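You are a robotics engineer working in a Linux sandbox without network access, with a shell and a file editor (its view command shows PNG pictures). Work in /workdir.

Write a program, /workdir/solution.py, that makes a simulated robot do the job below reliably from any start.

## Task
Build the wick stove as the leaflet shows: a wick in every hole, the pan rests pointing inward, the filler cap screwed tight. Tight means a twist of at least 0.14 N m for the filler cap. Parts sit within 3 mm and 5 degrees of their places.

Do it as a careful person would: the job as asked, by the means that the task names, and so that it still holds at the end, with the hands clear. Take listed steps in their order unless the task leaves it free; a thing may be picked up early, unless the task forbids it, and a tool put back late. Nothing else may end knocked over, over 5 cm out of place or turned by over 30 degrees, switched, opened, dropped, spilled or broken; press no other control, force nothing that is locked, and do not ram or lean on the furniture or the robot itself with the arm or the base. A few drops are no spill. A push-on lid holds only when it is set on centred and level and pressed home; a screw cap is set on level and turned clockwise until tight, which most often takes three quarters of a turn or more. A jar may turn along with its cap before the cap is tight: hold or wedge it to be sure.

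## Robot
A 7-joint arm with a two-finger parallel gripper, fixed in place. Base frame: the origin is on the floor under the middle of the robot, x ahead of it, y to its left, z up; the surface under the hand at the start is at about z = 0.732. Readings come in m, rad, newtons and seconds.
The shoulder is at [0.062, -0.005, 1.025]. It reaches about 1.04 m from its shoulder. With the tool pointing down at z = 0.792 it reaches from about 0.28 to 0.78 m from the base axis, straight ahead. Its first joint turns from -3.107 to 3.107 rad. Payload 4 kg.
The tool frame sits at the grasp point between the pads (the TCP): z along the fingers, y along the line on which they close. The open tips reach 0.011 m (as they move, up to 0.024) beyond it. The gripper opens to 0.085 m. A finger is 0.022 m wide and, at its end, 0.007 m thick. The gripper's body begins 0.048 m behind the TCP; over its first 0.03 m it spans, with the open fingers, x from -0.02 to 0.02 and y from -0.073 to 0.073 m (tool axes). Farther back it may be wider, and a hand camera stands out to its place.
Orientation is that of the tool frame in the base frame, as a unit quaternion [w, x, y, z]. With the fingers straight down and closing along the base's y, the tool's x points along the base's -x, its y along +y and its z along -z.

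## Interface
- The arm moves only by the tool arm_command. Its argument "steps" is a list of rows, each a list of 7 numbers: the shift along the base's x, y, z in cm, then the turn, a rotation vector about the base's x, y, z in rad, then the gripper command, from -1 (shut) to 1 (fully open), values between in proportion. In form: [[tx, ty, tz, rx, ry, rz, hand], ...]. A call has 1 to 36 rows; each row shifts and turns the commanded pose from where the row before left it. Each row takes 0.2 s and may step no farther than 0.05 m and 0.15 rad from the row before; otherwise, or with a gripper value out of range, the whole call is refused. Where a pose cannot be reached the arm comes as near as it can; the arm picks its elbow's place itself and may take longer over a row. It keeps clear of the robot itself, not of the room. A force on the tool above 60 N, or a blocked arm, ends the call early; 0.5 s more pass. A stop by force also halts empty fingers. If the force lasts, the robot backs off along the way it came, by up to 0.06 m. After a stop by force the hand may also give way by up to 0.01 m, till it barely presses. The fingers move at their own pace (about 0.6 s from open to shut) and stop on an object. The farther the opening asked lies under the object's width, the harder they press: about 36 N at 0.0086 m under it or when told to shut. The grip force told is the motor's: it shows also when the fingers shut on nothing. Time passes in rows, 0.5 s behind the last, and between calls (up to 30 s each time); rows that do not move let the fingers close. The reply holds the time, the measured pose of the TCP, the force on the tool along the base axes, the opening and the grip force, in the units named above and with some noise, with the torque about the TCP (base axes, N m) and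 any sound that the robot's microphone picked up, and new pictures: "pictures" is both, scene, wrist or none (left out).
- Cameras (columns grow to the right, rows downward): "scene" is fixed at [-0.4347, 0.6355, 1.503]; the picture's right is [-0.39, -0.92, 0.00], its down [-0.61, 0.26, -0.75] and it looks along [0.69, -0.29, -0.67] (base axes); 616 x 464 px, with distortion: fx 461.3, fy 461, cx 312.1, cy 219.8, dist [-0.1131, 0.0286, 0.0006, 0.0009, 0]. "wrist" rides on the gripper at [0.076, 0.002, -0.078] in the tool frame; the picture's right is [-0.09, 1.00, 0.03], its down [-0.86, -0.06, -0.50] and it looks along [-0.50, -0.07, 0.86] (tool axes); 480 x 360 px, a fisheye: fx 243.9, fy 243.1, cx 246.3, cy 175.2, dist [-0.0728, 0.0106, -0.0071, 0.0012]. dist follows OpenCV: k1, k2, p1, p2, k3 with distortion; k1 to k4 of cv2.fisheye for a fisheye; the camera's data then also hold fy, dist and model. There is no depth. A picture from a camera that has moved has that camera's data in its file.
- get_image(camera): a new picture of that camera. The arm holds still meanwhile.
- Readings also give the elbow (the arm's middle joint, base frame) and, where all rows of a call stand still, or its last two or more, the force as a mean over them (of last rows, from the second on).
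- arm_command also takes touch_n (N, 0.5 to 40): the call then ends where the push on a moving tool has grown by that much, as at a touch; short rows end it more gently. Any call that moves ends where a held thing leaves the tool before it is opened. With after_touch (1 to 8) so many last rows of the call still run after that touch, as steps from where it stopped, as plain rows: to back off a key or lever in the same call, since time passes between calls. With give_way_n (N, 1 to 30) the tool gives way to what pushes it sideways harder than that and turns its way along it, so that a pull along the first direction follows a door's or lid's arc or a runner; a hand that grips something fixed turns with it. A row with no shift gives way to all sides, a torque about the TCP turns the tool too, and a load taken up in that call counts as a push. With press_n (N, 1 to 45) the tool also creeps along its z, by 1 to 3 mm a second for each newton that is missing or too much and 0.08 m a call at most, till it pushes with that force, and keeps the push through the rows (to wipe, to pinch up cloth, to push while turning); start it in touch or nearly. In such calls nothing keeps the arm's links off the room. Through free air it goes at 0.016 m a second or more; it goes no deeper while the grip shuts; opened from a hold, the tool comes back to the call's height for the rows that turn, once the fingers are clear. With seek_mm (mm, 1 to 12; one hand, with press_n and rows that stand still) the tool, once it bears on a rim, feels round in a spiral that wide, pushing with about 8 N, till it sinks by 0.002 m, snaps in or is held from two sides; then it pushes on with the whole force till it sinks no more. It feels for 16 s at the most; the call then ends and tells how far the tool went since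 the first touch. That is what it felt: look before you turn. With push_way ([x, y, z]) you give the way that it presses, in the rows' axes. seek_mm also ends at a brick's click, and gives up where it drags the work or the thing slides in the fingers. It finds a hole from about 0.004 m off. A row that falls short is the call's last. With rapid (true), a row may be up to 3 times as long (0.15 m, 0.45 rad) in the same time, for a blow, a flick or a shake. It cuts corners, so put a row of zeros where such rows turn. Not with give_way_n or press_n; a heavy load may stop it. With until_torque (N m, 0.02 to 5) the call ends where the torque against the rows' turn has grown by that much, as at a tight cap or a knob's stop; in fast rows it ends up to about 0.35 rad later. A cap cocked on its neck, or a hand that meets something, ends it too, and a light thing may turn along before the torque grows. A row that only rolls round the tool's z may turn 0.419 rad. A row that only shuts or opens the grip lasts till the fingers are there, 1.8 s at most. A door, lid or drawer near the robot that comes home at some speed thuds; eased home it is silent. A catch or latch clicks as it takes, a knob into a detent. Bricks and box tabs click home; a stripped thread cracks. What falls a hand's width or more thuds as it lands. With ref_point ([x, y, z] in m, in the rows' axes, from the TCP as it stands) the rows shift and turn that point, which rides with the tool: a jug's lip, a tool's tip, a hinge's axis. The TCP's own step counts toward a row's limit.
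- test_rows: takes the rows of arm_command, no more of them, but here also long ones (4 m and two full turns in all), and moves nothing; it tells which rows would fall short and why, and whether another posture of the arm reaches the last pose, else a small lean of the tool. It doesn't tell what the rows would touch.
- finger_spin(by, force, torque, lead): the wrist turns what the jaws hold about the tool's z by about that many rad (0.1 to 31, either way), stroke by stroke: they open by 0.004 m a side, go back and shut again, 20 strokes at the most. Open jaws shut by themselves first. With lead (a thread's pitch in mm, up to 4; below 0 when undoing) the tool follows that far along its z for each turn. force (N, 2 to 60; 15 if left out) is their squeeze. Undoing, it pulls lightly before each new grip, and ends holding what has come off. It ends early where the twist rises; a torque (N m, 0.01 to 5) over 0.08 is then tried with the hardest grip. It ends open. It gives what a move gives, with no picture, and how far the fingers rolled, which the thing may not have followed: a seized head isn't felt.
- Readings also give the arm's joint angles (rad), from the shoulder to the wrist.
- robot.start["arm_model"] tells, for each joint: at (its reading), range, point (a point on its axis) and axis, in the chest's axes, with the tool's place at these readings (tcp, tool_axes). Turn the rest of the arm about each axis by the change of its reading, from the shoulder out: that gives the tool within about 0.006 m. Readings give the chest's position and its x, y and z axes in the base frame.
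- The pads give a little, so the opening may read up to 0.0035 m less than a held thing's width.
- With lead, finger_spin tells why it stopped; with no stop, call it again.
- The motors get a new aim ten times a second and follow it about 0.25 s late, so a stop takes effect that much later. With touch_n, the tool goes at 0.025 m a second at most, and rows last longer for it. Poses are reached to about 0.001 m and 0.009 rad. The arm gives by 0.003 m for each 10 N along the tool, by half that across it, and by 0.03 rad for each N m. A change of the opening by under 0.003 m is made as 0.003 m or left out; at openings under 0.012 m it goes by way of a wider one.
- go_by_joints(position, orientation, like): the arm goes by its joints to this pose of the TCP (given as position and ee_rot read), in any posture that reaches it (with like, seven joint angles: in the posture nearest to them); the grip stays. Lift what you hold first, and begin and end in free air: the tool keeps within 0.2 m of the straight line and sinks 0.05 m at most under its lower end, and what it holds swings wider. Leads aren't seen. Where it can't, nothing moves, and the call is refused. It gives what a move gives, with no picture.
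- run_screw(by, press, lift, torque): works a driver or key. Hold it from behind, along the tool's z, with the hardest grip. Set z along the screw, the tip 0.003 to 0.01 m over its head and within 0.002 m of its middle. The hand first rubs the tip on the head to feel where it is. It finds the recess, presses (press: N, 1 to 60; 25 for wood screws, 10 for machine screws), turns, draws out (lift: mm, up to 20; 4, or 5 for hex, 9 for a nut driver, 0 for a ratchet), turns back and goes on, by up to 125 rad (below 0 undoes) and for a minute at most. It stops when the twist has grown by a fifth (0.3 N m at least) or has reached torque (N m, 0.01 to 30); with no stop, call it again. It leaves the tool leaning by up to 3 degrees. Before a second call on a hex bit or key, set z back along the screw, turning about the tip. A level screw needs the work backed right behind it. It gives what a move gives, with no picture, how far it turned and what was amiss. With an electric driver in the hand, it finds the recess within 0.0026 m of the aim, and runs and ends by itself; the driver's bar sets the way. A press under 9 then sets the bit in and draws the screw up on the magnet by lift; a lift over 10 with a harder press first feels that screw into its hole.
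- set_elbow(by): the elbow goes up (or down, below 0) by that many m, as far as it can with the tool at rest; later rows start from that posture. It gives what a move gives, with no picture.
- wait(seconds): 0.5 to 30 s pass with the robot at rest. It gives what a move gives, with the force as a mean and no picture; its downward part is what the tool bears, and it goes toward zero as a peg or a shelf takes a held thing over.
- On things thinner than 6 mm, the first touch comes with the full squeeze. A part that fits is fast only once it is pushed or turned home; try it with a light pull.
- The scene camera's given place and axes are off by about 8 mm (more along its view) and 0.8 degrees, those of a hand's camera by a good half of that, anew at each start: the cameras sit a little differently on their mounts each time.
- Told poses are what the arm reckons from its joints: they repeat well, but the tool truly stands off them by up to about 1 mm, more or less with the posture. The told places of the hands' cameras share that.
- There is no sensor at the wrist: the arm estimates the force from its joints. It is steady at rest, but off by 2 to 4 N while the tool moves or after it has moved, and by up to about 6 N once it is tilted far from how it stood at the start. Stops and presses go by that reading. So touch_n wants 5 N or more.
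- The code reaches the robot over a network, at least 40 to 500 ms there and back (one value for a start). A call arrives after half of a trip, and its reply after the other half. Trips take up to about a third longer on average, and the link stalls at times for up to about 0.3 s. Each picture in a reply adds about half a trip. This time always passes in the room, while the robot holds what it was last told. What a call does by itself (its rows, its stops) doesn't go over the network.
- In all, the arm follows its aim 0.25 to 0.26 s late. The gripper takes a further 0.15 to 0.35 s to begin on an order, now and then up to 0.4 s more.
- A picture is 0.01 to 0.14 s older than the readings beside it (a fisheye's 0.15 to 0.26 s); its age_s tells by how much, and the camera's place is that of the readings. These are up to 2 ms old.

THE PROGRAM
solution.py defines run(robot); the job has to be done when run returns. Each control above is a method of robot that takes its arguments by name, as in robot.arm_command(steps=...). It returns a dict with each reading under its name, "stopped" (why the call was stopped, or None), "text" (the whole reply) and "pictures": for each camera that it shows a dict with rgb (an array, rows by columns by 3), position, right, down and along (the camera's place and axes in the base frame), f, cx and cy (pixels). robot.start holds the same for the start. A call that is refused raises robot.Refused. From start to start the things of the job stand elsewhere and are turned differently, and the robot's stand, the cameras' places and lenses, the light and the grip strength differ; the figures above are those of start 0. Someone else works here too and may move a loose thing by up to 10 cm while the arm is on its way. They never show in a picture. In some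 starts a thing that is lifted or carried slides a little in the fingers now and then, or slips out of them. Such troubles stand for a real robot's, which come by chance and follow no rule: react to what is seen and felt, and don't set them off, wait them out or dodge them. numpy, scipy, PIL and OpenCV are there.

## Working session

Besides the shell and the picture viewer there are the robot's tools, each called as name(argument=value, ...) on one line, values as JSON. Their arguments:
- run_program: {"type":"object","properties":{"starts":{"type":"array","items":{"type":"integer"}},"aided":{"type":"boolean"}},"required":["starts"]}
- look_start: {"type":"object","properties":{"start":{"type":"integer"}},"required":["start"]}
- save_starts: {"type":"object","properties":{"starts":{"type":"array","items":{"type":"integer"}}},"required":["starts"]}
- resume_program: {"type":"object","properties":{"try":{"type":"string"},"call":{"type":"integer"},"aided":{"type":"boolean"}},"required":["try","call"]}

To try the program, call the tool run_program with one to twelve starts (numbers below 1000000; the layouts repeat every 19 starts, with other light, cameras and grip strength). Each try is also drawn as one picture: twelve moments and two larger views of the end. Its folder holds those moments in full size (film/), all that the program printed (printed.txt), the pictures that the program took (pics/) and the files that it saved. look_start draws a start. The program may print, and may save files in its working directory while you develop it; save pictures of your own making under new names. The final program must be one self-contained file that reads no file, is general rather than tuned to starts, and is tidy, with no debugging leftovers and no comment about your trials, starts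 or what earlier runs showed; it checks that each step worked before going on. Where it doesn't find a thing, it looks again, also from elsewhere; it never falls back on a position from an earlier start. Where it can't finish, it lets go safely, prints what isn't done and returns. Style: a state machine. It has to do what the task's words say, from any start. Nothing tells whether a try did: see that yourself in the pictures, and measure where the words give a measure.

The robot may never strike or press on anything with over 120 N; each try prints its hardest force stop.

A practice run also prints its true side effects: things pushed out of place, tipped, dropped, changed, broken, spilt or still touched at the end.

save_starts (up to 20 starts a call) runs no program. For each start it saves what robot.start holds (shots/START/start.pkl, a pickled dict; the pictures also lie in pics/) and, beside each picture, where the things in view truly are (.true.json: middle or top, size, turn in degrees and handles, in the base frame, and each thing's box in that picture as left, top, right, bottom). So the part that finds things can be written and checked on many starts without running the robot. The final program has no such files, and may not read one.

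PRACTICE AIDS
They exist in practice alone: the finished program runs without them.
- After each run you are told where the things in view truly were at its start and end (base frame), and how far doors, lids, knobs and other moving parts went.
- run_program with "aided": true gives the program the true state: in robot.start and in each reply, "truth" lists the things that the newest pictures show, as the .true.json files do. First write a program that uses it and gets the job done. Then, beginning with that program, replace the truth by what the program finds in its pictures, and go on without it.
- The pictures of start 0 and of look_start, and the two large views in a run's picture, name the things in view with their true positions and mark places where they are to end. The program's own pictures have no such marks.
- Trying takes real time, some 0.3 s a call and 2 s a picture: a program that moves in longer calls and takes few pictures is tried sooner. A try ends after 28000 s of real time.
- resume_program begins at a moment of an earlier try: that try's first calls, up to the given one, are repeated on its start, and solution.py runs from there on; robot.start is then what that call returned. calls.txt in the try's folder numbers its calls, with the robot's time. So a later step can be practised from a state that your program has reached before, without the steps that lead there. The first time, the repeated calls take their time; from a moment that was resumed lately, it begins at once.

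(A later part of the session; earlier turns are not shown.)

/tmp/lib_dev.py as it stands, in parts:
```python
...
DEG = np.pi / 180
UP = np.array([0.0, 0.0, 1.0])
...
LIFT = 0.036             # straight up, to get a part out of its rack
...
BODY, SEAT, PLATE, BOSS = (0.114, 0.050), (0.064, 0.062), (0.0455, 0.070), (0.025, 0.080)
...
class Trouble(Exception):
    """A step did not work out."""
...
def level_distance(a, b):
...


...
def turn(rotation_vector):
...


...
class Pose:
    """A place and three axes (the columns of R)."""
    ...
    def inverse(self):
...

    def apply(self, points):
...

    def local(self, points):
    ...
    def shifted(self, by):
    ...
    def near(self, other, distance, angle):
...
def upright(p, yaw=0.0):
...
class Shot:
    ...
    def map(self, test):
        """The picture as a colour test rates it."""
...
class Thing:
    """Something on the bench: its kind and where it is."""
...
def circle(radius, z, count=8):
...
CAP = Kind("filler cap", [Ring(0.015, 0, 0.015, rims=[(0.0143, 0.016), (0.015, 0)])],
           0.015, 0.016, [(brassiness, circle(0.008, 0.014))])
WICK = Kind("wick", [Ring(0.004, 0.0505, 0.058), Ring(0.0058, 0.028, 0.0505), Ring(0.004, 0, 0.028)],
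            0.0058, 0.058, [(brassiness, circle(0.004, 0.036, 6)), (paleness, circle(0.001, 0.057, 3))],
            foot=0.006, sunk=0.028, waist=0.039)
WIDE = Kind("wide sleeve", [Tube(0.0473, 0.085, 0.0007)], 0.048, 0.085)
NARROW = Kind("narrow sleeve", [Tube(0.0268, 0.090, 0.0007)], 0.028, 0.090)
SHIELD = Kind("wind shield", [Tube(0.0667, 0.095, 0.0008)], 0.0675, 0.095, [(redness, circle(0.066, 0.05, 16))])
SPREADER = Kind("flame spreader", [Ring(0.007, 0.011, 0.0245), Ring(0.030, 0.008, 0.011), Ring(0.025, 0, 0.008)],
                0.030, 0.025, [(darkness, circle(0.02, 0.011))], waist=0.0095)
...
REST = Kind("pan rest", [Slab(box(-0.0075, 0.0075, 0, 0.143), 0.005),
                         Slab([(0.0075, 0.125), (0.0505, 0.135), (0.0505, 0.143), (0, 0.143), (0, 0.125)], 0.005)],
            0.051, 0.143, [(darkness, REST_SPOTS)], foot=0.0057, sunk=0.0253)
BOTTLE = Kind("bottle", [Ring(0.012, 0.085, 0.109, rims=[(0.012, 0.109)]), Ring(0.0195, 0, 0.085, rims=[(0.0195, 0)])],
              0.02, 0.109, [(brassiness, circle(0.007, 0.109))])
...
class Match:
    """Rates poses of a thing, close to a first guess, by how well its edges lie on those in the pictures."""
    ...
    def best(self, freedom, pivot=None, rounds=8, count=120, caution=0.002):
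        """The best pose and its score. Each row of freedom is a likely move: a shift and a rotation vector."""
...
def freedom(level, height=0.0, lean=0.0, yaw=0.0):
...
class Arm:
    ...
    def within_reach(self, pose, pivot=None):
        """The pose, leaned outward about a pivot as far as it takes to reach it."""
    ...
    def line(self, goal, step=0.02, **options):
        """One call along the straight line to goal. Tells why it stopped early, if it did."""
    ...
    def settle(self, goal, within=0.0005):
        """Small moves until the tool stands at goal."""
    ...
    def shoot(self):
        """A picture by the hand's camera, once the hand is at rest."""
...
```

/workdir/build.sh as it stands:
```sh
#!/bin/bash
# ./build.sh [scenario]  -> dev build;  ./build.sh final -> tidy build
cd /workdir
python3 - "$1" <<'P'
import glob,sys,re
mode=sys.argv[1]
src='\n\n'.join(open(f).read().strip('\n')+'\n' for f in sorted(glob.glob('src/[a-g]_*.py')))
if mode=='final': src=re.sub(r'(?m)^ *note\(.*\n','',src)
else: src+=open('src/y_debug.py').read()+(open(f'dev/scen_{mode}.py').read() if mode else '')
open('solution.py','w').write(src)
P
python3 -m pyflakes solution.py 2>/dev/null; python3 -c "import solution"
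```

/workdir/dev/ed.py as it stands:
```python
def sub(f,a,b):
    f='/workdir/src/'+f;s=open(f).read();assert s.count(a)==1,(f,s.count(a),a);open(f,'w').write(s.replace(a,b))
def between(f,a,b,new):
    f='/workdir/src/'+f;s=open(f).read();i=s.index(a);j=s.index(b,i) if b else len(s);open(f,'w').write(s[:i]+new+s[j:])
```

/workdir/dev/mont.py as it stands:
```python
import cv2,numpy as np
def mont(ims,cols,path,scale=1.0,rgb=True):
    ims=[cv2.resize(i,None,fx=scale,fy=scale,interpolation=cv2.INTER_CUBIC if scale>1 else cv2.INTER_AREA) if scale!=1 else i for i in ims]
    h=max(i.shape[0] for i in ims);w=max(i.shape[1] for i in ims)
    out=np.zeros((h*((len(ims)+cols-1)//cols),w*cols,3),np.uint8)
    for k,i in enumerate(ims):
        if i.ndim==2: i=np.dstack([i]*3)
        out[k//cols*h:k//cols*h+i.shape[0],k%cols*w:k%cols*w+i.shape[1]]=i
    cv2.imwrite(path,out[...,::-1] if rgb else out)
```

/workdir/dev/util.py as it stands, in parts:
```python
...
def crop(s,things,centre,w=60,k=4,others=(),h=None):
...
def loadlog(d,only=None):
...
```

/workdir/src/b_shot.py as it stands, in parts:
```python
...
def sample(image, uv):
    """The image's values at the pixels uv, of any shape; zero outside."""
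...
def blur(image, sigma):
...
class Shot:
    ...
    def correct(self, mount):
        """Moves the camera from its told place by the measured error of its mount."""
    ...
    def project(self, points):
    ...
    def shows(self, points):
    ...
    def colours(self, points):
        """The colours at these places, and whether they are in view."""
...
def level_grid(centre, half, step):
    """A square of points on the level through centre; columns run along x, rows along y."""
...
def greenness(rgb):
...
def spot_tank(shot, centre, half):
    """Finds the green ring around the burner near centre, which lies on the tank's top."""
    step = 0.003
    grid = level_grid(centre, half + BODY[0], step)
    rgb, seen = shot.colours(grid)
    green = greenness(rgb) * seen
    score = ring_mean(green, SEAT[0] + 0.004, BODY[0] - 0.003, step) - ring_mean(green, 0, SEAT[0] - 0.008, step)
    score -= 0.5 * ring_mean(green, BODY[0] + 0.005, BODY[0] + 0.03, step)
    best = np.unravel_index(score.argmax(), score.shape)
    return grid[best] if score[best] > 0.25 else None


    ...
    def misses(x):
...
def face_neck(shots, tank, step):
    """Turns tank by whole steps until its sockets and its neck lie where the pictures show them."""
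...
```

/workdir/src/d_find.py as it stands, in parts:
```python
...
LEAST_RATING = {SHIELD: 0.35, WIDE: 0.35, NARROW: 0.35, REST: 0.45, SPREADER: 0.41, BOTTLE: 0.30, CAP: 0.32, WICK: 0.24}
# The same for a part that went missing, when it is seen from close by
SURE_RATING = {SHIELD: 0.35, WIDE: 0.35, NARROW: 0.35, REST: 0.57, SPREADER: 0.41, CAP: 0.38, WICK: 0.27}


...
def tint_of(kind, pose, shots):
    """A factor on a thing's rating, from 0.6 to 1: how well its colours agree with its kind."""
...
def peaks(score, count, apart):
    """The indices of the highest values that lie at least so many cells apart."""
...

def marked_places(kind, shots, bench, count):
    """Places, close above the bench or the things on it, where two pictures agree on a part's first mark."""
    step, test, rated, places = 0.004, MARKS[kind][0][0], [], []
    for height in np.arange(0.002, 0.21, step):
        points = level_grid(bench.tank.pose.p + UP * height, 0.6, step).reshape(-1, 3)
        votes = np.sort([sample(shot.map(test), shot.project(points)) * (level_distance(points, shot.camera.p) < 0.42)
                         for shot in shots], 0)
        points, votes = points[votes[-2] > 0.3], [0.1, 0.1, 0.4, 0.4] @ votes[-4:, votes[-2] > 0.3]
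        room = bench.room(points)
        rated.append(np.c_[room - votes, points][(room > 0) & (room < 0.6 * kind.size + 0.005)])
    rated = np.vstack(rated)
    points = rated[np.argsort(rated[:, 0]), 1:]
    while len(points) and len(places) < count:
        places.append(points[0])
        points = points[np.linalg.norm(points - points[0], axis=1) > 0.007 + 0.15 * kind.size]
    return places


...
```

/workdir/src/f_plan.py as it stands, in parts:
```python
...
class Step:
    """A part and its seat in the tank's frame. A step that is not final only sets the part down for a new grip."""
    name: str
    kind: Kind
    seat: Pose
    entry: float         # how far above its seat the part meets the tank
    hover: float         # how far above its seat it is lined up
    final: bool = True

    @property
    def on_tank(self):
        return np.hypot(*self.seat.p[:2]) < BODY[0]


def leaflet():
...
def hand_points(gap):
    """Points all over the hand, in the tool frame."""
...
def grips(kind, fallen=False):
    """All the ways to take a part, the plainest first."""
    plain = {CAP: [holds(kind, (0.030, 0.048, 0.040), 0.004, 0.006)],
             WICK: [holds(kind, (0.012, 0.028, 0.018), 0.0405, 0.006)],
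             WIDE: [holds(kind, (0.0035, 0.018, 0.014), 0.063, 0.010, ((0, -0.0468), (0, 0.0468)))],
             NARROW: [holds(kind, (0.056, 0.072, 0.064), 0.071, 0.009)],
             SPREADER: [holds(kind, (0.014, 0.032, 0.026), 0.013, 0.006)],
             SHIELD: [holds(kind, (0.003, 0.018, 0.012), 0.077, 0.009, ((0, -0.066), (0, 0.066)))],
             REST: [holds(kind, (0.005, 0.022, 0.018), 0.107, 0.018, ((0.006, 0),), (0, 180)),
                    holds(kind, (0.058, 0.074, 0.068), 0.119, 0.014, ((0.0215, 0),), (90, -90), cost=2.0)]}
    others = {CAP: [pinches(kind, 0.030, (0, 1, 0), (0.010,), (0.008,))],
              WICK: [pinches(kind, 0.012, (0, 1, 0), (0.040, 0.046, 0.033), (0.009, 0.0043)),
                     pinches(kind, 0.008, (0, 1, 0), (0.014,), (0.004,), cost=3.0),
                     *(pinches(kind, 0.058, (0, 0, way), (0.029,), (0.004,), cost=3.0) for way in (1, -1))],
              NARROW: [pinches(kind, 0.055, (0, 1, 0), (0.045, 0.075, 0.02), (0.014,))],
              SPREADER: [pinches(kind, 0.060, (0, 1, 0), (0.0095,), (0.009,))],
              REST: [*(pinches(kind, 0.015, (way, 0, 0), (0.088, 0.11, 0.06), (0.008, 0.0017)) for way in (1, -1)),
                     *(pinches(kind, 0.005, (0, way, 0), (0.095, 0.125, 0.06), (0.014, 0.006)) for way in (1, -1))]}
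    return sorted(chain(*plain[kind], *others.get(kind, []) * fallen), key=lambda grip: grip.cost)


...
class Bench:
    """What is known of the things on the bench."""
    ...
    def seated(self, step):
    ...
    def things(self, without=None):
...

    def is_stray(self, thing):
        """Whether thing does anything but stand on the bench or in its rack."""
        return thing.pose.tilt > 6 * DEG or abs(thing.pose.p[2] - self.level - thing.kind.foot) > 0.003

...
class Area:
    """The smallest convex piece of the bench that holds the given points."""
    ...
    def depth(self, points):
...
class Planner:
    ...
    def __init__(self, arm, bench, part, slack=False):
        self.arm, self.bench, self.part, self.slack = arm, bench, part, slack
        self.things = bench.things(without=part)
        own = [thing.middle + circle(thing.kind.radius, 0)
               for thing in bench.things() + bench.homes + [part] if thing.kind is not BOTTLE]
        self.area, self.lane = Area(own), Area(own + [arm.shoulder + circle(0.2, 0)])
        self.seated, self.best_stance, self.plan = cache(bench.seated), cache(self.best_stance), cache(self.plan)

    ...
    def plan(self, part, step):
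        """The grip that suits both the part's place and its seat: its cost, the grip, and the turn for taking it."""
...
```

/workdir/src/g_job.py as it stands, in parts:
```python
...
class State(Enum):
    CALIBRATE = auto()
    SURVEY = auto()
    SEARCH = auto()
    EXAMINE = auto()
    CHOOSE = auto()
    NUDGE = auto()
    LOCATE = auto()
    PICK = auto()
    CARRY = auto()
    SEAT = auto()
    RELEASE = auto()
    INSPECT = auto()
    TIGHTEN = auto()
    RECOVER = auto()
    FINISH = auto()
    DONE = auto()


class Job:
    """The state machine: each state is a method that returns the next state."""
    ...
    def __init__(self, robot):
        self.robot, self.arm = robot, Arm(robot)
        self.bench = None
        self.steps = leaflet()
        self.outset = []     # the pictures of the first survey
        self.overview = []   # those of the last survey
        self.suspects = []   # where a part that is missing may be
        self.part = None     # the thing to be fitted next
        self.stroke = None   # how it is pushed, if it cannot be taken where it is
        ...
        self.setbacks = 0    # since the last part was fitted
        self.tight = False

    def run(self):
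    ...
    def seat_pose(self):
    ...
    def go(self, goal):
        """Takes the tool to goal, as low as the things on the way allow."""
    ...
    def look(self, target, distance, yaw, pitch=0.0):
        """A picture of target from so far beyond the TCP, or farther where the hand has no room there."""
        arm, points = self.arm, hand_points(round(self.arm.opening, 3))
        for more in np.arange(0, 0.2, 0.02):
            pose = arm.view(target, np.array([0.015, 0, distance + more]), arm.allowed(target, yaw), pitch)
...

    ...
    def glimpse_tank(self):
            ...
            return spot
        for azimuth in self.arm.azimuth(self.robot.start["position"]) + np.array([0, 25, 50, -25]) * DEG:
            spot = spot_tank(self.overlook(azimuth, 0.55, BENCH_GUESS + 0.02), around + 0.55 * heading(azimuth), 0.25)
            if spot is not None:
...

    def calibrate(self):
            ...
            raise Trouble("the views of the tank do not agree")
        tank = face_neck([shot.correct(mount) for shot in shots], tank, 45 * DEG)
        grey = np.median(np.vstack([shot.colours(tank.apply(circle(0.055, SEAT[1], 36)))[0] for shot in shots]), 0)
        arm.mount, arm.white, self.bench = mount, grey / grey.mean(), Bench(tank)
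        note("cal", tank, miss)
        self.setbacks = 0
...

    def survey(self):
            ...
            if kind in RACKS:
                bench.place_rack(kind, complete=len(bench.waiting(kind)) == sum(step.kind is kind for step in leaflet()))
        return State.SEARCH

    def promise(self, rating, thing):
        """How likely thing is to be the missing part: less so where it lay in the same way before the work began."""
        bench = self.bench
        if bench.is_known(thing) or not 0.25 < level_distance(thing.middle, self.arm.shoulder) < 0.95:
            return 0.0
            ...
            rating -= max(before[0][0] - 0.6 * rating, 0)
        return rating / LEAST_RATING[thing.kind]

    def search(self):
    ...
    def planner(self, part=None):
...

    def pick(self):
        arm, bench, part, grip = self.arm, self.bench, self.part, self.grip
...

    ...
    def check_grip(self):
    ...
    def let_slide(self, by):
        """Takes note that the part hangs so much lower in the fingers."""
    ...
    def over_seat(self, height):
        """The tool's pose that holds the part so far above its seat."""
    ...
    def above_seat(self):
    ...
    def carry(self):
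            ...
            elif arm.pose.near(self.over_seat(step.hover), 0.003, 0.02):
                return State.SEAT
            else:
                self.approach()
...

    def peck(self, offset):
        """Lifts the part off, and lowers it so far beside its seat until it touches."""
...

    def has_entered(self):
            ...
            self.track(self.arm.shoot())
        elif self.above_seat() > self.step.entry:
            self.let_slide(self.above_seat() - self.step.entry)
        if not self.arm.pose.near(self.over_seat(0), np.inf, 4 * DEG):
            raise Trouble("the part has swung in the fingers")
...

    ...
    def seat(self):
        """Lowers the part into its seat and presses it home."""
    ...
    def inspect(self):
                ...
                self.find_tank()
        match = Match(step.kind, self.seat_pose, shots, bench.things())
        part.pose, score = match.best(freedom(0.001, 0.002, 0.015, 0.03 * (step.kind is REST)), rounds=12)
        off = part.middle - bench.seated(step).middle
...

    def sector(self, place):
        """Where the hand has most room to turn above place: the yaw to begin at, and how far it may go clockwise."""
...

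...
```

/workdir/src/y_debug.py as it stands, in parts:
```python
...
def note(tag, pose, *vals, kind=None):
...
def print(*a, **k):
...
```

```bash
cd /workdir/dev; export OMP_NUM_THREADS=1; python3 - <<'P'
from ed import *
# colour cast
sub('b_shot.py','''    rgb, seen = shot.colours(grid)
    green = greenness(rgb) * seen
''','''    rgb, seen = shot.colours(grid)
    cast = np.median((shot.rgb[..., 1] + 1)[shot.grey > 90] / (shot.rgb[..., 0] + 1)[shot.grey > 90])
    green = greenness(rgb * [cast, 1, 1]) * seen
''')
sub('g_job.py','''        tank = face_neck([shot.correct(mount) for shot in shots], tank, 45 * DEG)
        grey = np.median(np.vstack([shot.colours(tank.apply(circle(0.055, SEAT[1], 36)))[0] for shot in shots]), 0)
        arm.mount, arm.white, self.bench = mount, grey / grey.mean(), Bench(tank)
''','''        burner = tank.apply(circle(0.055, SEAT[1], 36))
        grey = np.median(np.vstack([shot.correct(mount).colours(burner)[0] for shot in shots]), 0)
        arm.mount, arm.white = mount, grey / grey.mean()
        for shot in shots:
            shot.rgb /= arm.white
        tank = face_neck(shots, tank, 45 * DEG)
        self.bench = Bench(tank)
''')
sub('g_job.py','''        for azimuth in self.arm.azimuth(self.robot.start["position"]) + np.array([0, 25, 50, -25]) * DEG:
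''','''        first = self.arm.azimuth(self.robot.start["position"])
        for azimuth in np.clip(first + np.array([0, -25, 25, -50, 50]) * DEG, -110 * DEG, 110 * DEG):
''')
# work area
sub('f_plan.py','''    def is_stray(self, thing):''','''    def area(self, *more):
        """The piece of the bench that the work takes up, widened to hold more points."""
        own = [thing.middle + circle(thing.kind.radius, 0) for thing in self.things() + self.homes if thing.kind is not BOTTLE]
        return Area(own + list(more))

    def is_stray(self, thing):''')
between('f_plan.py','''        own = [thing.middle + circle(thing.kind.radius, 0)
               for thing in bench.things()''','        self.seated, self.best_stance','''        own = part.middle + circle(part.kind.radius, 0)
        self.area, self.lane = bench.area(own), bench.area(own, arm.shoulder + circle(0.2, 0))
''')
sub('f_plan.py','(0.088, 0.11, 0.06), (0.008, 0.0017))','(0.088, 0.11, 0.06, 0.035, 0.012), (0.008, 0.0017))')
sub('g_job.py','''        """A picture of target from so far beyond the TCP, or farther where the hand has no room there."""
        arm, points = self.arm, hand_points(round(self.arm.opening, 3))
''','''        """A picture of target from so far beyond the TCP; from farther where there is no room, or others' things may stand."""
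        arm, points = self.arm, hand_points(round(self.arm.opening, 3))
        distance += np.clip(-1.5 * self.area.depth(target), 0, 0.2)
''')
sub('g_job.py','''        self.outset = []     # the pictures of the first survey
''','''        self.area = None     # the piece of the bench that the work took up at first
        self.outset = []     # the pictures of the first survey
''')
sub('g_job.py','''sum(step.kind is kind for step in leaflet()))
''','''sum(step.kind is kind for step in leaflet()))
        self.area = self.area or bench.area()
''')
sub('g_job.py','''        """How likely thing is to be the missing part: less so where it lay in the same way before the work began."""
        bench = self.bench
''','''        """How likely thing is to be the missing part: less so far from the work, or if it lay there before the work began."""
        bench = self.bench
''')
sub('g_job.py','''        return rating / LEAST_RATING[thing.kind]
''','''        return rating / LEAST_RATING[thing.kind] + min(self.area.depth(thing.middle) + 0.1, 0)
''')
# rest foot
sub('d_find.py','''def marked_places(''','''def foot_offset(pose, shots):
    """How far beside pose the dark foot of a pan rest shows. It is held in the same way in all the pictures."""
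    step, shot = 0.00025, shots[-1]
    grid, eye = level_grid(pose.p, 0.03, step), shot.camera.p
    light = np.log(sample(np.max([shot.grey for shot in shots], 0), shot.project(grid)) + 10)
    corners = pose.apply(list(product((-0.0075, 0.0075), (-0.0025, 0.0025), (0, 0.08)))) - eye
    corners = eye + corners * (pose.p[2] - eye[2]) / corners[:, 2:] - grid[0, 0]
    outline = cv2.convexHull((16 * corners[:, :2] / step).astype(np.int32))
    shadow = cv2.fillConvexPoly(np.zeros_like(light), outline, 1.0, shift=4)
    rim = (blur(shadow, 7) - blur(shadow, 3)) * np.exp(-(level_distance(grid, pose.p) / 0.011) ** 2)
    score = cv2.filter2D(light, -1, rim - rim.sum() * np.abs(rim) / np.abs(rim).sum())
    return grid[peaks(score * np.exp(-(level_distance(grid, pose.p) / 0.03) ** 2), 1, 1)[0]] - pose.p


def marked_places(''')
sub('d_find.py','''REST: 0.57, SPREADER: 0.41, CAP: 0.38, WICK: 0.27}
''','''REST: 0.54, SPREADER: 0.41, CAP: 0.38, WICK: 0.27}
# The same for a part in its seat
SEATED_RATING = {SHIELD: 0.3, WIDE: 0.35, NARROW: 0.35, REST: 0.28, SPREADER: 0.48, CAP: 0.3, WICK: 0.215}
''')
sub('g_job.py','''    CARRY = auto()
''','''    CARRY = auto()
    SIGHT = auto()
''')
sub('g_job.py','''    INSPECT = auto()
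''','''    INSPECT = auto()
    STRAIGHTEN = auto()
''')
sub('g_job.py','''                return State.SEAT
            else:''','''                return State.SIGHT if step.kind is REST and step.seat.stands else State.SEAT
            else:''')
sub('g_job.py','''    def peck(self, offset):''','''    def sight(self):
        """Finds how a pan rest hangs in the fingers, from pictures of its foot on either side of the dark socket."""
        arm, shots = self.arm, []
        for side in (-0.018, 0.018):
            arm.line(self.over_seat(self.step.hover).shifted(side * self.seat_pose.R[:, 1] + UP * 0.01), step=0.01)
            shots.append(arm.shoot())
        self.check_grip()
        pose = arm.pose @ self.held
        contact, offset = pose.apply(self.grip.contact), foot_offset(pose, shots)
        note("sight", pose, *(1000 * offset @ pose.R)[:2], kind=REST)
        swing = np.cross(pose.p - contact, offset) / ((pose.p - contact) ** 2).sum()
        self.held = arm.pose.inverse() @ Pose(contact, turn(swing)) @ pose.shifted(-contact)
        arm.line(self.over_seat(self.step.hover + 0.01), step=0.01)
        return State.SEAT

    def peck(self, offset):''')
sub('g_job.py','''        elif self.above_seat() > self.step.entry:
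            self.let_slide(self.above_seat() - self.step.entry)
''','''        elif self.above_seat() > self.step.entry + 0.0025:
            self.let_slide(self.above_seat() - self.step.entry)
            raise Trouble("the part has slid in the fingers")
''')
between('g_job.py','    def pick(self):','    @property\n    def holding','''    def take_hold(self):
        """Brings the open fingers round the part and shuts them."""
        arm, part, grip = self.arm, self.part, self.grip
        stance = part.pose @ self.spin @ grip.pose
        before = stance.shifted((part.pose @ self.spin).R @ grip.away)
        self.bench.misses.append(stance)
        arm.opening = grip.opening
        arm.line(before)
        arm.settle(before, 0.001)
        if arm.line(stance, step=0.005, touch_n=8) and not arm.pose.near(stance, 0.002, 0.03):
            arm.line(before, step=0.008)
            raise Trouble("the fingers met something on the way in")
        arm.settle(stance, 0.0007)
        arm.grip(0.0)
        self.held = grip.pose.inverse().shifted(-stance.local(arm.pose.p) * [1, 0, 1])
        self.check_grip()
        return self.bench.misses.pop()

    def pick(self):
        bench, part, stance = self.bench, self.part, self.take_hold()
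        bench.loose.remove(part)
        if not bench.is_stray(part):
            bench.homes.append(Thing(part.kind, upright(part.pose.p, part.pose.yaw)))
        self.arm.line(stance.shifted(UP * LIFT), step=0.008)
        self.check_grip()
        return State.CARRY

''')
between('g_job.py','''        match = Match(step.kind, self.seat_pose, shots, bench.things())
''','    def sector(','''        free = freedom(0.0004, 0.0005, 0.025, 0.025) if step.kind is REST else freedom(0.001, 0.002, 0.015)
        pivot = self.seat_pose.apply(UP * step.entry / 2) if step.kind is REST else None
        part.pose, score = Match(step.kind, self.seat_pose, shots, bench.things()).best(free, pivot, rounds=12, count=240)
        off = part.middle - bench.seated(step).middle
        note("inspect", part.pose, score, tint_of(step.kind, part.pose, shots), *(off * 1000), part.pose.tilt / DEG, kind=step.kind)
        if score * tint_of(step.kind, part.pose, shots) < SEATED_RATING[step.kind]:
            raise Trouble("the part is not to be seen in its place")
        if np.linalg.norm(off) > 0.0045 or part.pose.tilt > 4 * DEG:
            raise Trouble("the part does not sit right")
        if step.kind is CAP and not self.tight:
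            return State.TIGHTEN
        if step.kind is REST and part.pose.tilt > 1.7 * DEG and self.straightened < 2:
            self.part = part
            return State.STRAIGHTEN
        bench.fitted.append(self.steps.pop(0))
        self.setbacks, self.looks, self.straightened, bench.misses = 0, 0, 0, []
        return State.CHOOSE

    def straighten(self):
        """Sets upright a pan rest that leans as far as the play of its socket lets it."""
        self.straightened += 1
        _, grip, self.spin = self.planner().plan(self.part, self.step)
        if grip is None:
            return State.INSPECT
        self.grip = grip
        self.go(self.arm.within_reach((self.part.pose @ self.spin @ grip.pose).shifted(UP * 0.055)))
        self.take_hold()
        self.arm.settle(self.over_seat(-0.001), 0.0007)
        return State.RELEASE

''')
sub('g_job.py','''        self.tight = False
''','''        self.straightened = 0
        self.tight = False
''')
P
cat > scen_rests.py <<'P'

# ---- scenario: rests only
_init3 = Job.__init__
def _init4(self, robot):
    _init3(self, robot)
_survey = Job.survey
def _survey2(self):
    first = not self.overview
    r = _survey(self)
    if first: self.steps = [s for s in self.steps if s.kind in (SHIELD, REST)]
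    return r
Job.survey = _survey2
P
cd ..; ./build.sh rests
```

```text
(no output)
```

run_program(starts=[110,4,101,107], aided=true)

```text
start 110: the program ran to its end; ended at 581 s after 352 calls; force stops 0; side effects: none; picture: runs/019_start110/film.png
truly, at the start (base frame, m): stove tank middle [0.363, 0.471, 0.776], turned -48.0 degrees; stove wick middle [0.018, 0.504, 0.771], turned 111.0 degrees; stove wick middle [0.05, 0.479, 0.771], turned 169.0 degrees; stove wick middle [0.082, 0.455, 0.771], turned 62.0 degrees; stove wick middle [0.113, 0.431, 0.771], turned -57.0 degrees; stove wick middle [0.045, 0.539, 0.771], turned -115.0 degrees; stove wick middle [0.077, 0.514, 0.771], turned 75.0 degrees; stove wick middle [0.108, 0.49, 0.771], turned -4.0 degrees; stove wick middle [0.14, 0.466, 0.771], turned 100.0 degrees; wide flame sleeve middle [0.643, 0.332, 0.779], turned -69.0 degrees; narrow flame sleeve middle [0.041, 0.73, 0.781], turned -81.0 degrees; wind shield middle [0.491, 0.181, 0.784], turned 125.0 degrees; flame spreader middle [-0.01, 0.633, 0.749], turned 13.0 degrees; pan rest middle [0.332, 0.745, 0.813], turned 175.0 degrees; pan rest middle [0.327, 0.69, 0.813], turned 175.0 degrees; pan rest middle [0.322, 0.635, 0.813], turned 175.0 degrees
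truly, at the end (base frame, m): stove tank middle [0.363, 0.471, 0.776], turned -48.0 degrees; stove wick middle [0.018, 0.504, 0.771], turned 111.0 degrees; stove wick middle [0.05, 0.479, 0.771], turned 169.0 degrees; stove wick middle [0.082, 0.455, 0.771], turned 62.0 degrees; stove wick middle [0.113, 0.431, 0.771], turned -57.0 degrees; stove wick middle [0.045, 0.539, 0.771], turned -115.0 degrees; stove wick middle [0.077, 0.514, 0.771], turned 75.0 degrees; stove wick middle [0.108, 0.49, 0.771], turned -4.0 degrees; stove wick middle [0.14, 0.466, 0.771], turned 100.0 degrees; wide flame sleeve middle [0.643, 0.332, 0.779], turned -69.0 degrees; narrow flame sleeve middle [0.041, 0.73, 0.781], turned -81.0 degrees; wind shield middle [0.364, 0.472, 0.836], turned 167.0 degrees; flame spreader middle [-0.01, 0.633, 0.749], turned 13.0 degrees; pan rest middle [0.293, 0.494, 0.86], turned 162.0 degrees; pan rest middle [0.417, 0.52, 0.859], turned 42.0 degrees; pan rest middle [0.378, 0.401, 0.859], turned -78.0 degrees
pan rest 3, pick: the part is not in the fingers
The stove is built.

start 4: the program ran to its end; ended at 3244 s after 1309 calls; force stops 0; side effects: none; picture: runs/019_start4/film.png
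truly, at the start (base frame, m): stove tank middle [0.477, 0.569, 0.768], turned -52.0 degrees; stove wick middle [0.144, 0.647, 0.763], turned -127.0 degrees; stove wick middle [0.16, 0.61, 0.763], turned 118.0 degrees; stove wick middle [0.176, 0.573, 0.763], turned -134.0 degrees; stove wick middle [0.192, 0.537, 0.763], turned -63.0 degrees; stove wick middle [0.185, 0.664, 0.763], turned 163.0 degrees; stove wick middle [0.201, 0.627, 0.763], turned -154.0 degrees; stove wick middle [0.217, 0.591, 0.763], turned 86.0 degrees; stove wick middle [0.233, 0.554, 0.763], turned 147.0 degrees; wide flame sleeve middle [0.087, 0.743, 0.77], turned 175.0 degrees; narrow flame sleeve middle [0.257, 0.782, 0.773], turned 171.0 degrees; wind shield middle [0.614, 0.399, 0.775], turned -66.0 degrees; flame spreader middle [0.299, 0.379, 0.74], turned 52.0 degrees; pan rest middle [0.512, 0.317, 0.805], turned -118.0 degrees; pan rest middle [0.561, 0.292, 0.805], turned -118.0 degrees; pan rest middle [0.61, 0.266, 0.805], turned -118.0 degrees
truly, at the end (base frame, m): stove tank middle [0.476, 0.569, 0.768], turned -52.0 degrees; stove wick middle [0.144, 0.647, 0.763], turned -127.0 degrees; stove wick middle [0.16, 0.61, 0.763], turned 118.0 degrees; stove wick middle [0.176, 0.573, 0.763], turned -134.0 degrees; stove wick middle [0.192, 0.537, 0.763], turned -63.0 degrees; stove wick middle [0.185, 0.664, 0.763], turned 163.0 degrees; stove wick middle [0.201, 0.627, 0.763], turned -154.0 degrees; stove wick middle [0.217, 0.591, 0.763], turned 86.0 degrees; stove wick middle [0.233, 0.554, 0.763], turned 147.0 degrees; wide flame sleeve middle [0.087, 0.743, 0.77], turned 175.0 degrees; narrow flame sleeve middle [0.257, 0.782, 0.773], turned 171.0 degrees;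 wind shield middle [0.477, 0.569, 0.827], turned 17.0 degrees; flame spreader middle [0.299, 0.379, 0.74], turned 52.0 degrees; pan rest middle [0.616, 0.681, 0.749], turned -121.0 degrees; pan rest middle [0.409, 0.596, 0.851], turned 157.0 degrees; pan rest middle [0.486, 0.497, 0.851], turned -82.0 degrees
pan rest 2, inspect: the part is not to be seen in its place
pan rest 2, inspect: the part is not to be seen in its place
pan rest 2, choose: no such part is to be seen
pan rest 2, choose: no such part is to be seen
pan rest 2, choose: no such part is to be seen
pan rest 2, choose: no such part is to be seen
pan rest 2, choose: no such part is to be seen
pan rest 2, choose: no such part is to be seen
pan rest 2, choose: no such part is to be seen
pan rest 2, choose: no such part is to be seen
pan rest 2, choose: no such part is to be seen
pan rest 2, choose: the hand cannot get at the part
pan rest 2, choose: no such part is to be seen
pan rest 2, choose: no such part is to be seen
pan rest 2, choose: no such part is to be seen
pan rest 2, choose: the hand cannot get at the part
pan rest 2, choose: no such part is to be seen
Not done: pan rest 2

start 101: the program ran to its end; ended at 3392 s after 1386 calls; force stops 0; side effects: none; picture: runs/019_start101/film.png
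truly, at the start (base frame, m): stove tank middle [0.376, 0.546, 0.77], turned -42.0 degrees; stove wick middle [0.003, 0.621, 0.765], turned 112.0 degrees; stove wick middle [0.029, 0.591, 0.765], turned 105.0 degrees; stove wick middle [0.054, 0.56, 0.765], turned 75.0 degrees; stove wick middle [0.08, 0.529, 0.765], turned -35.0 degrees; stove wick middle [0.037, 0.649, 0.765], turned 62.0 degrees; stove wick middle [0.063, 0.619, 0.765], turned -55.0 degrees; stove wick middle [0.088, 0.588, 0.765], turned -57.0 degrees; stove wick middle [0.114, 0.557, 0.765], turned -38.0 degrees; wide flame sleeve middle [0.291, 0.777, 0.773], turned 17.0 degrees; narrow flame sleeve middle [0.056, 0.775, 0.775], turned 27.0 degrees; wind shield middle [0.483, 0.238, 0.778], turned -174.0 degrees; flame spreader middle [0.212, 0.62, 0.743], turned 26.0 degrees; pan rest middle [0.642, 0.416, 0.807], turned -180.0 degrees; pan rest middle [0.642, 0.361, 0.807], turned -180.0 degrees; pan rest middle [0.642, 0.306, 0.807], turned -180.0 degrees
truly, at the end (base frame, m): stove tank middle [0.339, 0.532, 0.77], turned -62.0 degrees; stove wick middle [0.003, 0.621, 0.765], turned 112.0 degrees; stove wick middle [0.029, 0.591, 0.765], turned 105.0 degrees; stove wick middle [0.054, 0.56, 0.765], turned 75.0 degrees; stove wick middle [0.08, 0.529, 0.765], turned -35.0 degrees; stove wick middle [0.037, 0.649, 0.765], turned 62.0 degrees; stove wick middle [0.063, 0.619, 0.765], turned -55.0 degrees; stove wick middle [0.088, 0.588, 0.765], turned -57.0 degrees; stove wick middle [0.114, 0.557, 0.765], turned -38.0 degrees; wide flame sleeve middle [0.291, 0.777, 0.773], turned 17.0 degrees; narrow flame sleeve middle [0.056, 0.775, 0.775], turned 27.0 degrees; wind shield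 middle [0.339, 0.533, 0.83], turned -175.0 degrees; flame spreader middle [0.212, 0.62, 0.743], turned 26.0 degrees; pan rest middle [0.337, 0.46, 0.853], turned -92.0 degrees; pan rest middle [0.345, 0.473, 0.849], turned -88.0 degrees; pan rest middle [0.275, 0.569, 0.832], turned 128.0 degrees
pan rest 1, inspect: the part is not to be seen in its place
pan rest 1, inspect: the part is not to be seen in its place
pan rest 1, choose: no such part is to be seen
pan rest 3, carry: the hand cannot get at the seat
pan rest 3, carry: the hand cannot get at the seat
pan rest 3, carry: the hand cannot get at the seat
pan rest 1, pick: the part is not in the fingers
pan rest 1, seat: the part has slid in the fingers
pan rest 1, straighten: the part is not in the fingers
pan rest 3, choose: no such part is to be seen
pan rest 3, inspect: the part is not to be seen in its place
pan rest 3, inspect: the part is not to be seen in its place
pan rest 3, choose: no such part is to be seen
pan rest 3, choose: no such part is to be seen
pan rest 3, choose: no such part is to be seen
pan rest 3, choose: no such part is to be seen
pan rest 3, choose: no such part is to be seen
pan rest 3, choose: no such part is to be seen
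pan rest 3, choose: no such part is to be seen
pan rest 3, choose: no such part is to be seen
pan rest 3, choose: no such part is to be seen
pan rest 3, choose: no such part is to be seen
Not done: pan rest 3

start 107: the program ran to its end; ended at 469 s after 257 calls; force stops 0; side effects: none; picture: runs/019_start107/film.png
truly, at the start (base frame, m): stove tank middle [0.446, 0.323, 0.766], turned -46.0 degrees; stove wick middle [0.21, 0.512, 0.761], turned 152.0 degrees; stove wick middle [0.234, 0.48, 0.761], turned 170.0 degrees; stove wick middle [0.258, 0.448, 0.761], turned -146.0 degrees; stove wick middle [0.282, 0.416, 0.761], turned 25.0 degrees; stove wick middle [0.246, 0.539, 0.761], turned -131.0 degrees; stove wick middle [0.27, 0.507, 0.761], turned 59.0 degrees; stove wick middle [0.294, 0.475, 0.761], turned 160.0 degrees; stove wick middle [0.318, 0.443, 0.761], turned -139.0 degrees; wide flame sleeve middle [0.359, 0.571, 0.769], turned -64.0 degrees; narrow flame sleeve middle [0.13, 0.436, 0.771], turned -172.0 degrees; wind shield middle [0.638, 0.124, 0.774], turned -1.0 degrees; flame spreader middle [0.265, 0.317, 0.739], turned 140.0 degrees; pan rest middle [0.523, 0.016, 0.803], turned -124.0 degrees; pan rest middle [0.569, -0.015, 0.803], turned -124.0 degrees; pan rest middle [0.614, -0.046, 0.803], turned -124.0 degrees
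truly, at the end (base frame, m): stove tank middle [0.446, 0.323, 0.766], turned -46.0 degrees; stove wick middle [0.21, 0.512, 0.761], turned 152.0 degrees; stove wick middle [0.234, 0.48, 0.761], turned 170.0 degrees; stove wick middle [0.258, 0.448, 0.761], turned -146.0 degrees; stove wick middle [0.282, 0.416, 0.761], turned 25.0 degrees; stove wick middle [0.246, 0.539, 0.761], turned -131.0 degrees; stove wick middle [0.27, 0.507, 0.761], turned 59.0 degrees; stove wick middle [0.294, 0.475, 0.761], turned 160.0 degrees; stove wick middle [0.318, 0.443, 0.761], turned -139.0 degrees; wide flame sleeve middle [0.359, 0.571, 0.769], turned -64.0 degrees; narrow flame sleeve middle [0.13, 0.436, 0.771], turned -172.0 degrees; wind shield middle [0.446, 0.324, 0.826], turned 27.0 degrees; flame spreader middle [0.265, 0.317, 0.739], turned 140.0 degrees; pan rest middle [0.376, 0.343, 0.85], turned 163.0 degrees; pan rest middle [0.463, 0.253, 0.849], turned -76.0 degrees; pan rest middle [0.498, 0.373, 0.85], turned 44.0 degrees
pan rest 1, carry: the arm was stopped: stopped in row 11: the held thing left the tool; the commanded pose is now the measured one
The stove is built.
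```

```bash
cd /workdir; for s in 110 4 107; do echo == $s; grep -E "sight|touch|seek|inspect|plan|>>" runs/019_start$s/notes.txt | grep -v "wind sh" | head -24 | cut -c9-130; done; echo == 101;  grep -E "sight|touch|seek|inspect|plan|>>|stage|exam|nudge" runs/019_start101/notes.txt | grep -v "wind sh" | head -50 | cut -c9-130
```

```text
== 110
 3: plan s23 c71 3.48 24.00 24.37 58.00
est 3, pick: the part is not in the fingers s25 c79
 3: plan s42 c118 3.72 24.00 25.05 58.00
 3: sight s47 c133 -0.31 0.16 err 0.4 -0.6 -1.1 tilt 0.3/0 yaw -0.4
 3: touch s47 c141 0.38
 3: inspect s49 c149 0.54 0.99 -0.20 0.16 0.26 0.28 err 0.3 -0.9 -1.3 tilt 0.3/0 yaw -0.3
 2: plan s49 c149 3.26 12.00 12.26 58.00
 2: sight s54 c167 -0.76 1.03 err -0.9 0.6 -1.5 tilt 0.2/1 yaw -0.6
 2: touch s54 c171 25.76
 2: touch s54 c177 25.68
 2: touch s54 c183 25.68
 2: touch s54 c189 25.98
 2: touch s54 c194 25.59
 2: touch s54 c197 25.38
 2: touch s54 c203 25.63
 2: touch s54 c209 25.78
 2: touch s54 c215 25.70
 2: touch s54 c221 25.74
 2: touch s54 c226 25.64
 2: touch s54 c232 25.63
 2: touch s54 c238 25.68
 2: touch s54 c241 25.64
 2: touch s54 c245 25.48
 2: touch s54 c251 25.40
== 4
 2: plan s23 c72 3.48 24.00 25.77 5.00
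 2: sight s28 c90 17.82 6.82 err -0.9 -0.8 0.3 tilt 0.1/1 yaw 0.5
 2: touch s28 c97 -6.00
 2: inspect s30 c105 0.13 0.76 1.10 0.03 -0.06 1.11 err -114.1 -31.9 102.3 tilt 1.1/90 yaw 161.1
est 2, inspect: the part is not to be seen in its place s30 c105
 2: inspect s32 c111 0.14 0.68 3.35 -1.00 -0.01 3.17 err -112.4 -32.9 102.7 tilt 3.2/90 yaw 159.3
est 2, inspect: the part is not to be seen in its place s32 c111
 3: plan s65 c185 2.80 8.00 7.96 58.00
 3: sight s70 c207 0.14 -1.02 err 0.2 -0.1 -0.5 tilt 0.4/0 yaw 0.1
 3: touch s70 c215 25.96
 3: touch s70 c221 25.88
 3: touch s70 c226 -0.19
 3: inspect s72 c234 0.61 0.99 0.63 -0.31 -0.09 0.57 err 0.4 -0.2 -0.3 tilt 0.6/1 yaw 0.3
 1: plan s72 c234 0.46 0.00 1.59 5.00
 1: sight s77 c255 -2.36 -0.70 err -0.5 0.5 -0.6 tilt 0.2/1 yaw 0.5
 1: touch s77 c262 24.37
 1: touch s77 c268 25.98
 1: touch s77 c274 -0.01
 1: inspect s79 c282 0.61 0.99 -0.03 0.92 0.12 0.92 err 0.2 0.1 -0.2 tilt 0.9/1 yaw -0.8
est 2, choose: no such part is to be seen s79 c282
est 2, choose: no such part is to be seen s108 c346
est 2, choose: no such part is to be seen s141 c419
est 2, choose: no such part is to be seen s166 c474
est 2, choose: no such part is to be seen s203 c556
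== 107
 1: plan s23 c65 1.84 0.00 1.74 5.00
est 1, carry: the arm was stopped: stopped in row 11: the held thing left the tool; the commanded pose is now the measured
 1: plan s42 c112 1.72 90.00 0.00 15.00
 1: touch s44 c132 0.20
 1: plan s48 c142 4.11 37.00 53.00 15.00
 1: sight s52 c160 0.11 1.52 err 0.8 0.3 0.5 tilt 0.1/0 yaw 0.6
 1: touch s52 c168 27.22
 1: touch s52 c174 27.07
 1: touch s52 c180 26.99
 1: touch s52 c185 1.25
 1: inspect s54 c194 0.58 0.99 -0.50 1.47 -0.57 1.45 err -0.2 0.2 -0.9 tilt 1.5/2 yaw 0.6
 2: plan s54 c194 0.52 0.00 1.62 5.00
 2: sight s59 c209 -0.70 -0.36 err -0.2 -0.9 1.5 tilt 0.2/1 yaw 0.3
 2: touch s59 c213 1.99
 2: inspect s61 c221 0.55 0.98 -0.29 -0.47 0.26 0.54 err 0.8 -0.2 -0.7 tilt 0.5/1 yaw -0.1
 3: plan s61 c221 0.52 0.00 1.36 5.00
 3: sight s66 c241 -1.10 0.19 err 0.6 0.2 -0.3 tilt 0.2/1 yaw 0.4
 3: touch s66 c248 -0.09
 3: inspect s68 c256 0.57 0.99 0.71 -0.19 0.54 0.68 err 0.7 0.3 -0.5 tilt 0.7/1 yaw 0.1
tove is built. s68 c257
== 101
 2: stage s23 c67 5.43 0.05 0.08 0.05 0.00
 2: plan s23 c67 1.93 8.00 6.58 5.00
 2: sight s28 c82 0.08 -0.55 err -0.5 0.1 -1.9 tilt 0.4/0 yaw 0.2
 2: touch s28 c90 25.60
 2: touch s28 c94 25.35
 2: touch s28 c97 25.57
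 2: touch s28 c101 -0.63
 2: seek s28 c102 -1.45
 2: examine s32 c112 0.44 122.03 err -1.8 3.4 -1.0 tilt 2.2/2 yaw -0.3
 1: plan s32 c112 1.73 4.00 2.62 5.00
 1: sight s38 c135 -3.30 -0.59 err -1.0 0.3 -0.8 tilt 0.6/1 yaw 0.5
 1: touch s38 c143 0.52
 1: inspect s41 c153 0.19 0.64 -2.37 1.11 0.23 2.59 err -94.5 80.9 4.0 tilt 2.6/11 yaw -133.8
est 1, inspect: the part is not to be seen in its place s41 c153
 1: inspect s43 c159 0.15 0.77 -0.92 1.58 -0.55 1.63 err -93.2 81.1 2.7 tilt 1.6/11 yaw -128.1
est 1, inspect: the part is not to be seen in its place s43 c159
 1: examine s60 c196 0.46 121.75 err -1.0 1.6 -1.1 tilt 1.6/3 yaw 0.4
 1: examine s64 c206 0.15 110.09 err -114.9 239.5 -1.6 tilt 156.8/11 yaw 28.4
 1: examine s68 c215 0.23 129.85 err -31.3 10.0 8.7 tilt 33.8/3 yaw -168.3
 2: plan s68 c215 0.43 0.00 1.55 5.00
 2: sight s73 c238 -11.55 -0.82 err -0.7 -0.0 -1.4 tilt 0.3/1 yaw 0.7
 2: touch s73 c242 0.50
 2: inspect s76 c252 0.52 0.99 -1.98 0.96 -0.22 1.98 err 0.4 0.7 -0.8 tilt 2.0/3 yaw 0.2
 2: inspect s78 c265 0.53 0.99 0.38 -0.26 0.33 0.35 err 0.3 0.7 -0.8 tilt 0.4/0 yaw -0.2
est 1, choose: no such part is to be seen s78 c265
 1: examine s95 c304 0.67 1.55 err -0.8 0.8 -1.2 tilt 90.0/90 yaw -0.6
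 1: nudge s95 c304 0.07 0.04 0.00 19.91
 1: examine s112 c350 0.70 1.21 err -0.2 1.0 -1.5 tilt 90.0/90 yaw -0.0
 1: stage s112 c350 11.70 -0.17 -0.16 0.00 90.00
 1: plan s112 c350 4.44 90.00 0.00 15.00
 1: touch s114 c367 0.08
 1: examine s118 c377 0.73 1.97 err 0.2 -0.2 -0.8 tilt 90.0/90 yaw 0.3
 3: plan s118 c377 4.06 53.00 37.00 15.00
est 3, carry: the hand cannot get at the seat s123 c393
est 3, carry: the hand cannot get at the seat s123 c395
est 3, carry: the hand cannot get at the seat s123 c397
 3: stage s123 c399 0.25 -0.07 0.21 0.00 90.00
 3: touch s124 c409 0.07
 3: examine s128 c419 0.73 2.00 err 0.3 -0.1 -0.7 tilt 90.0/90 yaw -0.3
 1: plan s128 c419 4.07 53.00 37.00 15.00
est 1, pick: the part is not in the fingers s129 c424
 1: examine s146 c463 0.72 2.02 err 0.0 -0.1 -0.7 tilt 90.0/90 yaw -0.1
 1: nudge s146 c463 0.07 0.04 0.00 18.57
 1: examine s163 c506 0.73 2.01 err 0.5 0.4 -0.7 tilt 90.0/90 yaw -0.3
 1: stage s163 c506 9.00 -0.04 0.16 0.00 90.00
 1: plan s163 c506 3.21 90.00 0.00 15.00
 1: touch s165 c522 -0.48
 1: examine s169 c532 0.75 2.01 err -0.3 0.3 -0.7 tilt 90.0/90 yaw -0.1
 1: plan s169 c532 3.87 37.00 53.00 15.00
 1: sight s173 c550 1.16 -1.34 err -2.2 -0.1 0.2 tilt 0.1/2 yaw 0.1
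```

```bash
cd /workdir/dev; export OMP_NUM_THREADS=1; cat > t62.py <<'P'
from util import *
ims=[]
for a in sys.argv[1:]:
    d,ii=a.split(':');L=loadlog('../runs/'+d,only='../runs/'+d+'/log.pkl');
    for i in map(int,ii.split(',')):
        s=L[i];pose=s.tool@s.held;o=foot_offset(pose,[L[i-1],s]);print(d,i,(1000*o@pose.R).round(1),(pose.local(s.camera.p)*1000).round())
        s0=L[i-1];p0=s0.tool@s0.held
        ims.append(np.vstack([crop(s0,[],p0.p,w=40,k=3),crop(s,[(REST,pose)],pose.p,w=40,k=3)]))
cv2.imwrite('/tmp/n.png',np.hstack(ims)[...,::-1])
P
python3 t62.py 019_start4:28,77 019_start101:28,38,73 019_start110:54
```

```text
019_start4 28 [17.8  6.8 -0. ] [-32. -10. 239.]
019_start4 77 [-2.4 -0.7 -0. ] [ 86.  10. 211.]
019_start101 28 [ 0.1 -0.6  0. ] [ 77.   1. 216.]
019_start101 38 [-3.3 -0.6 -0. ] [ 83.   1. 210.]
019_start101 73 [-11.6  -0.8  -0.1] [ 90.   1. 204.]
019_start110 54 [-0.8  1.  -0. ] [ 23.  58. 231.]
```

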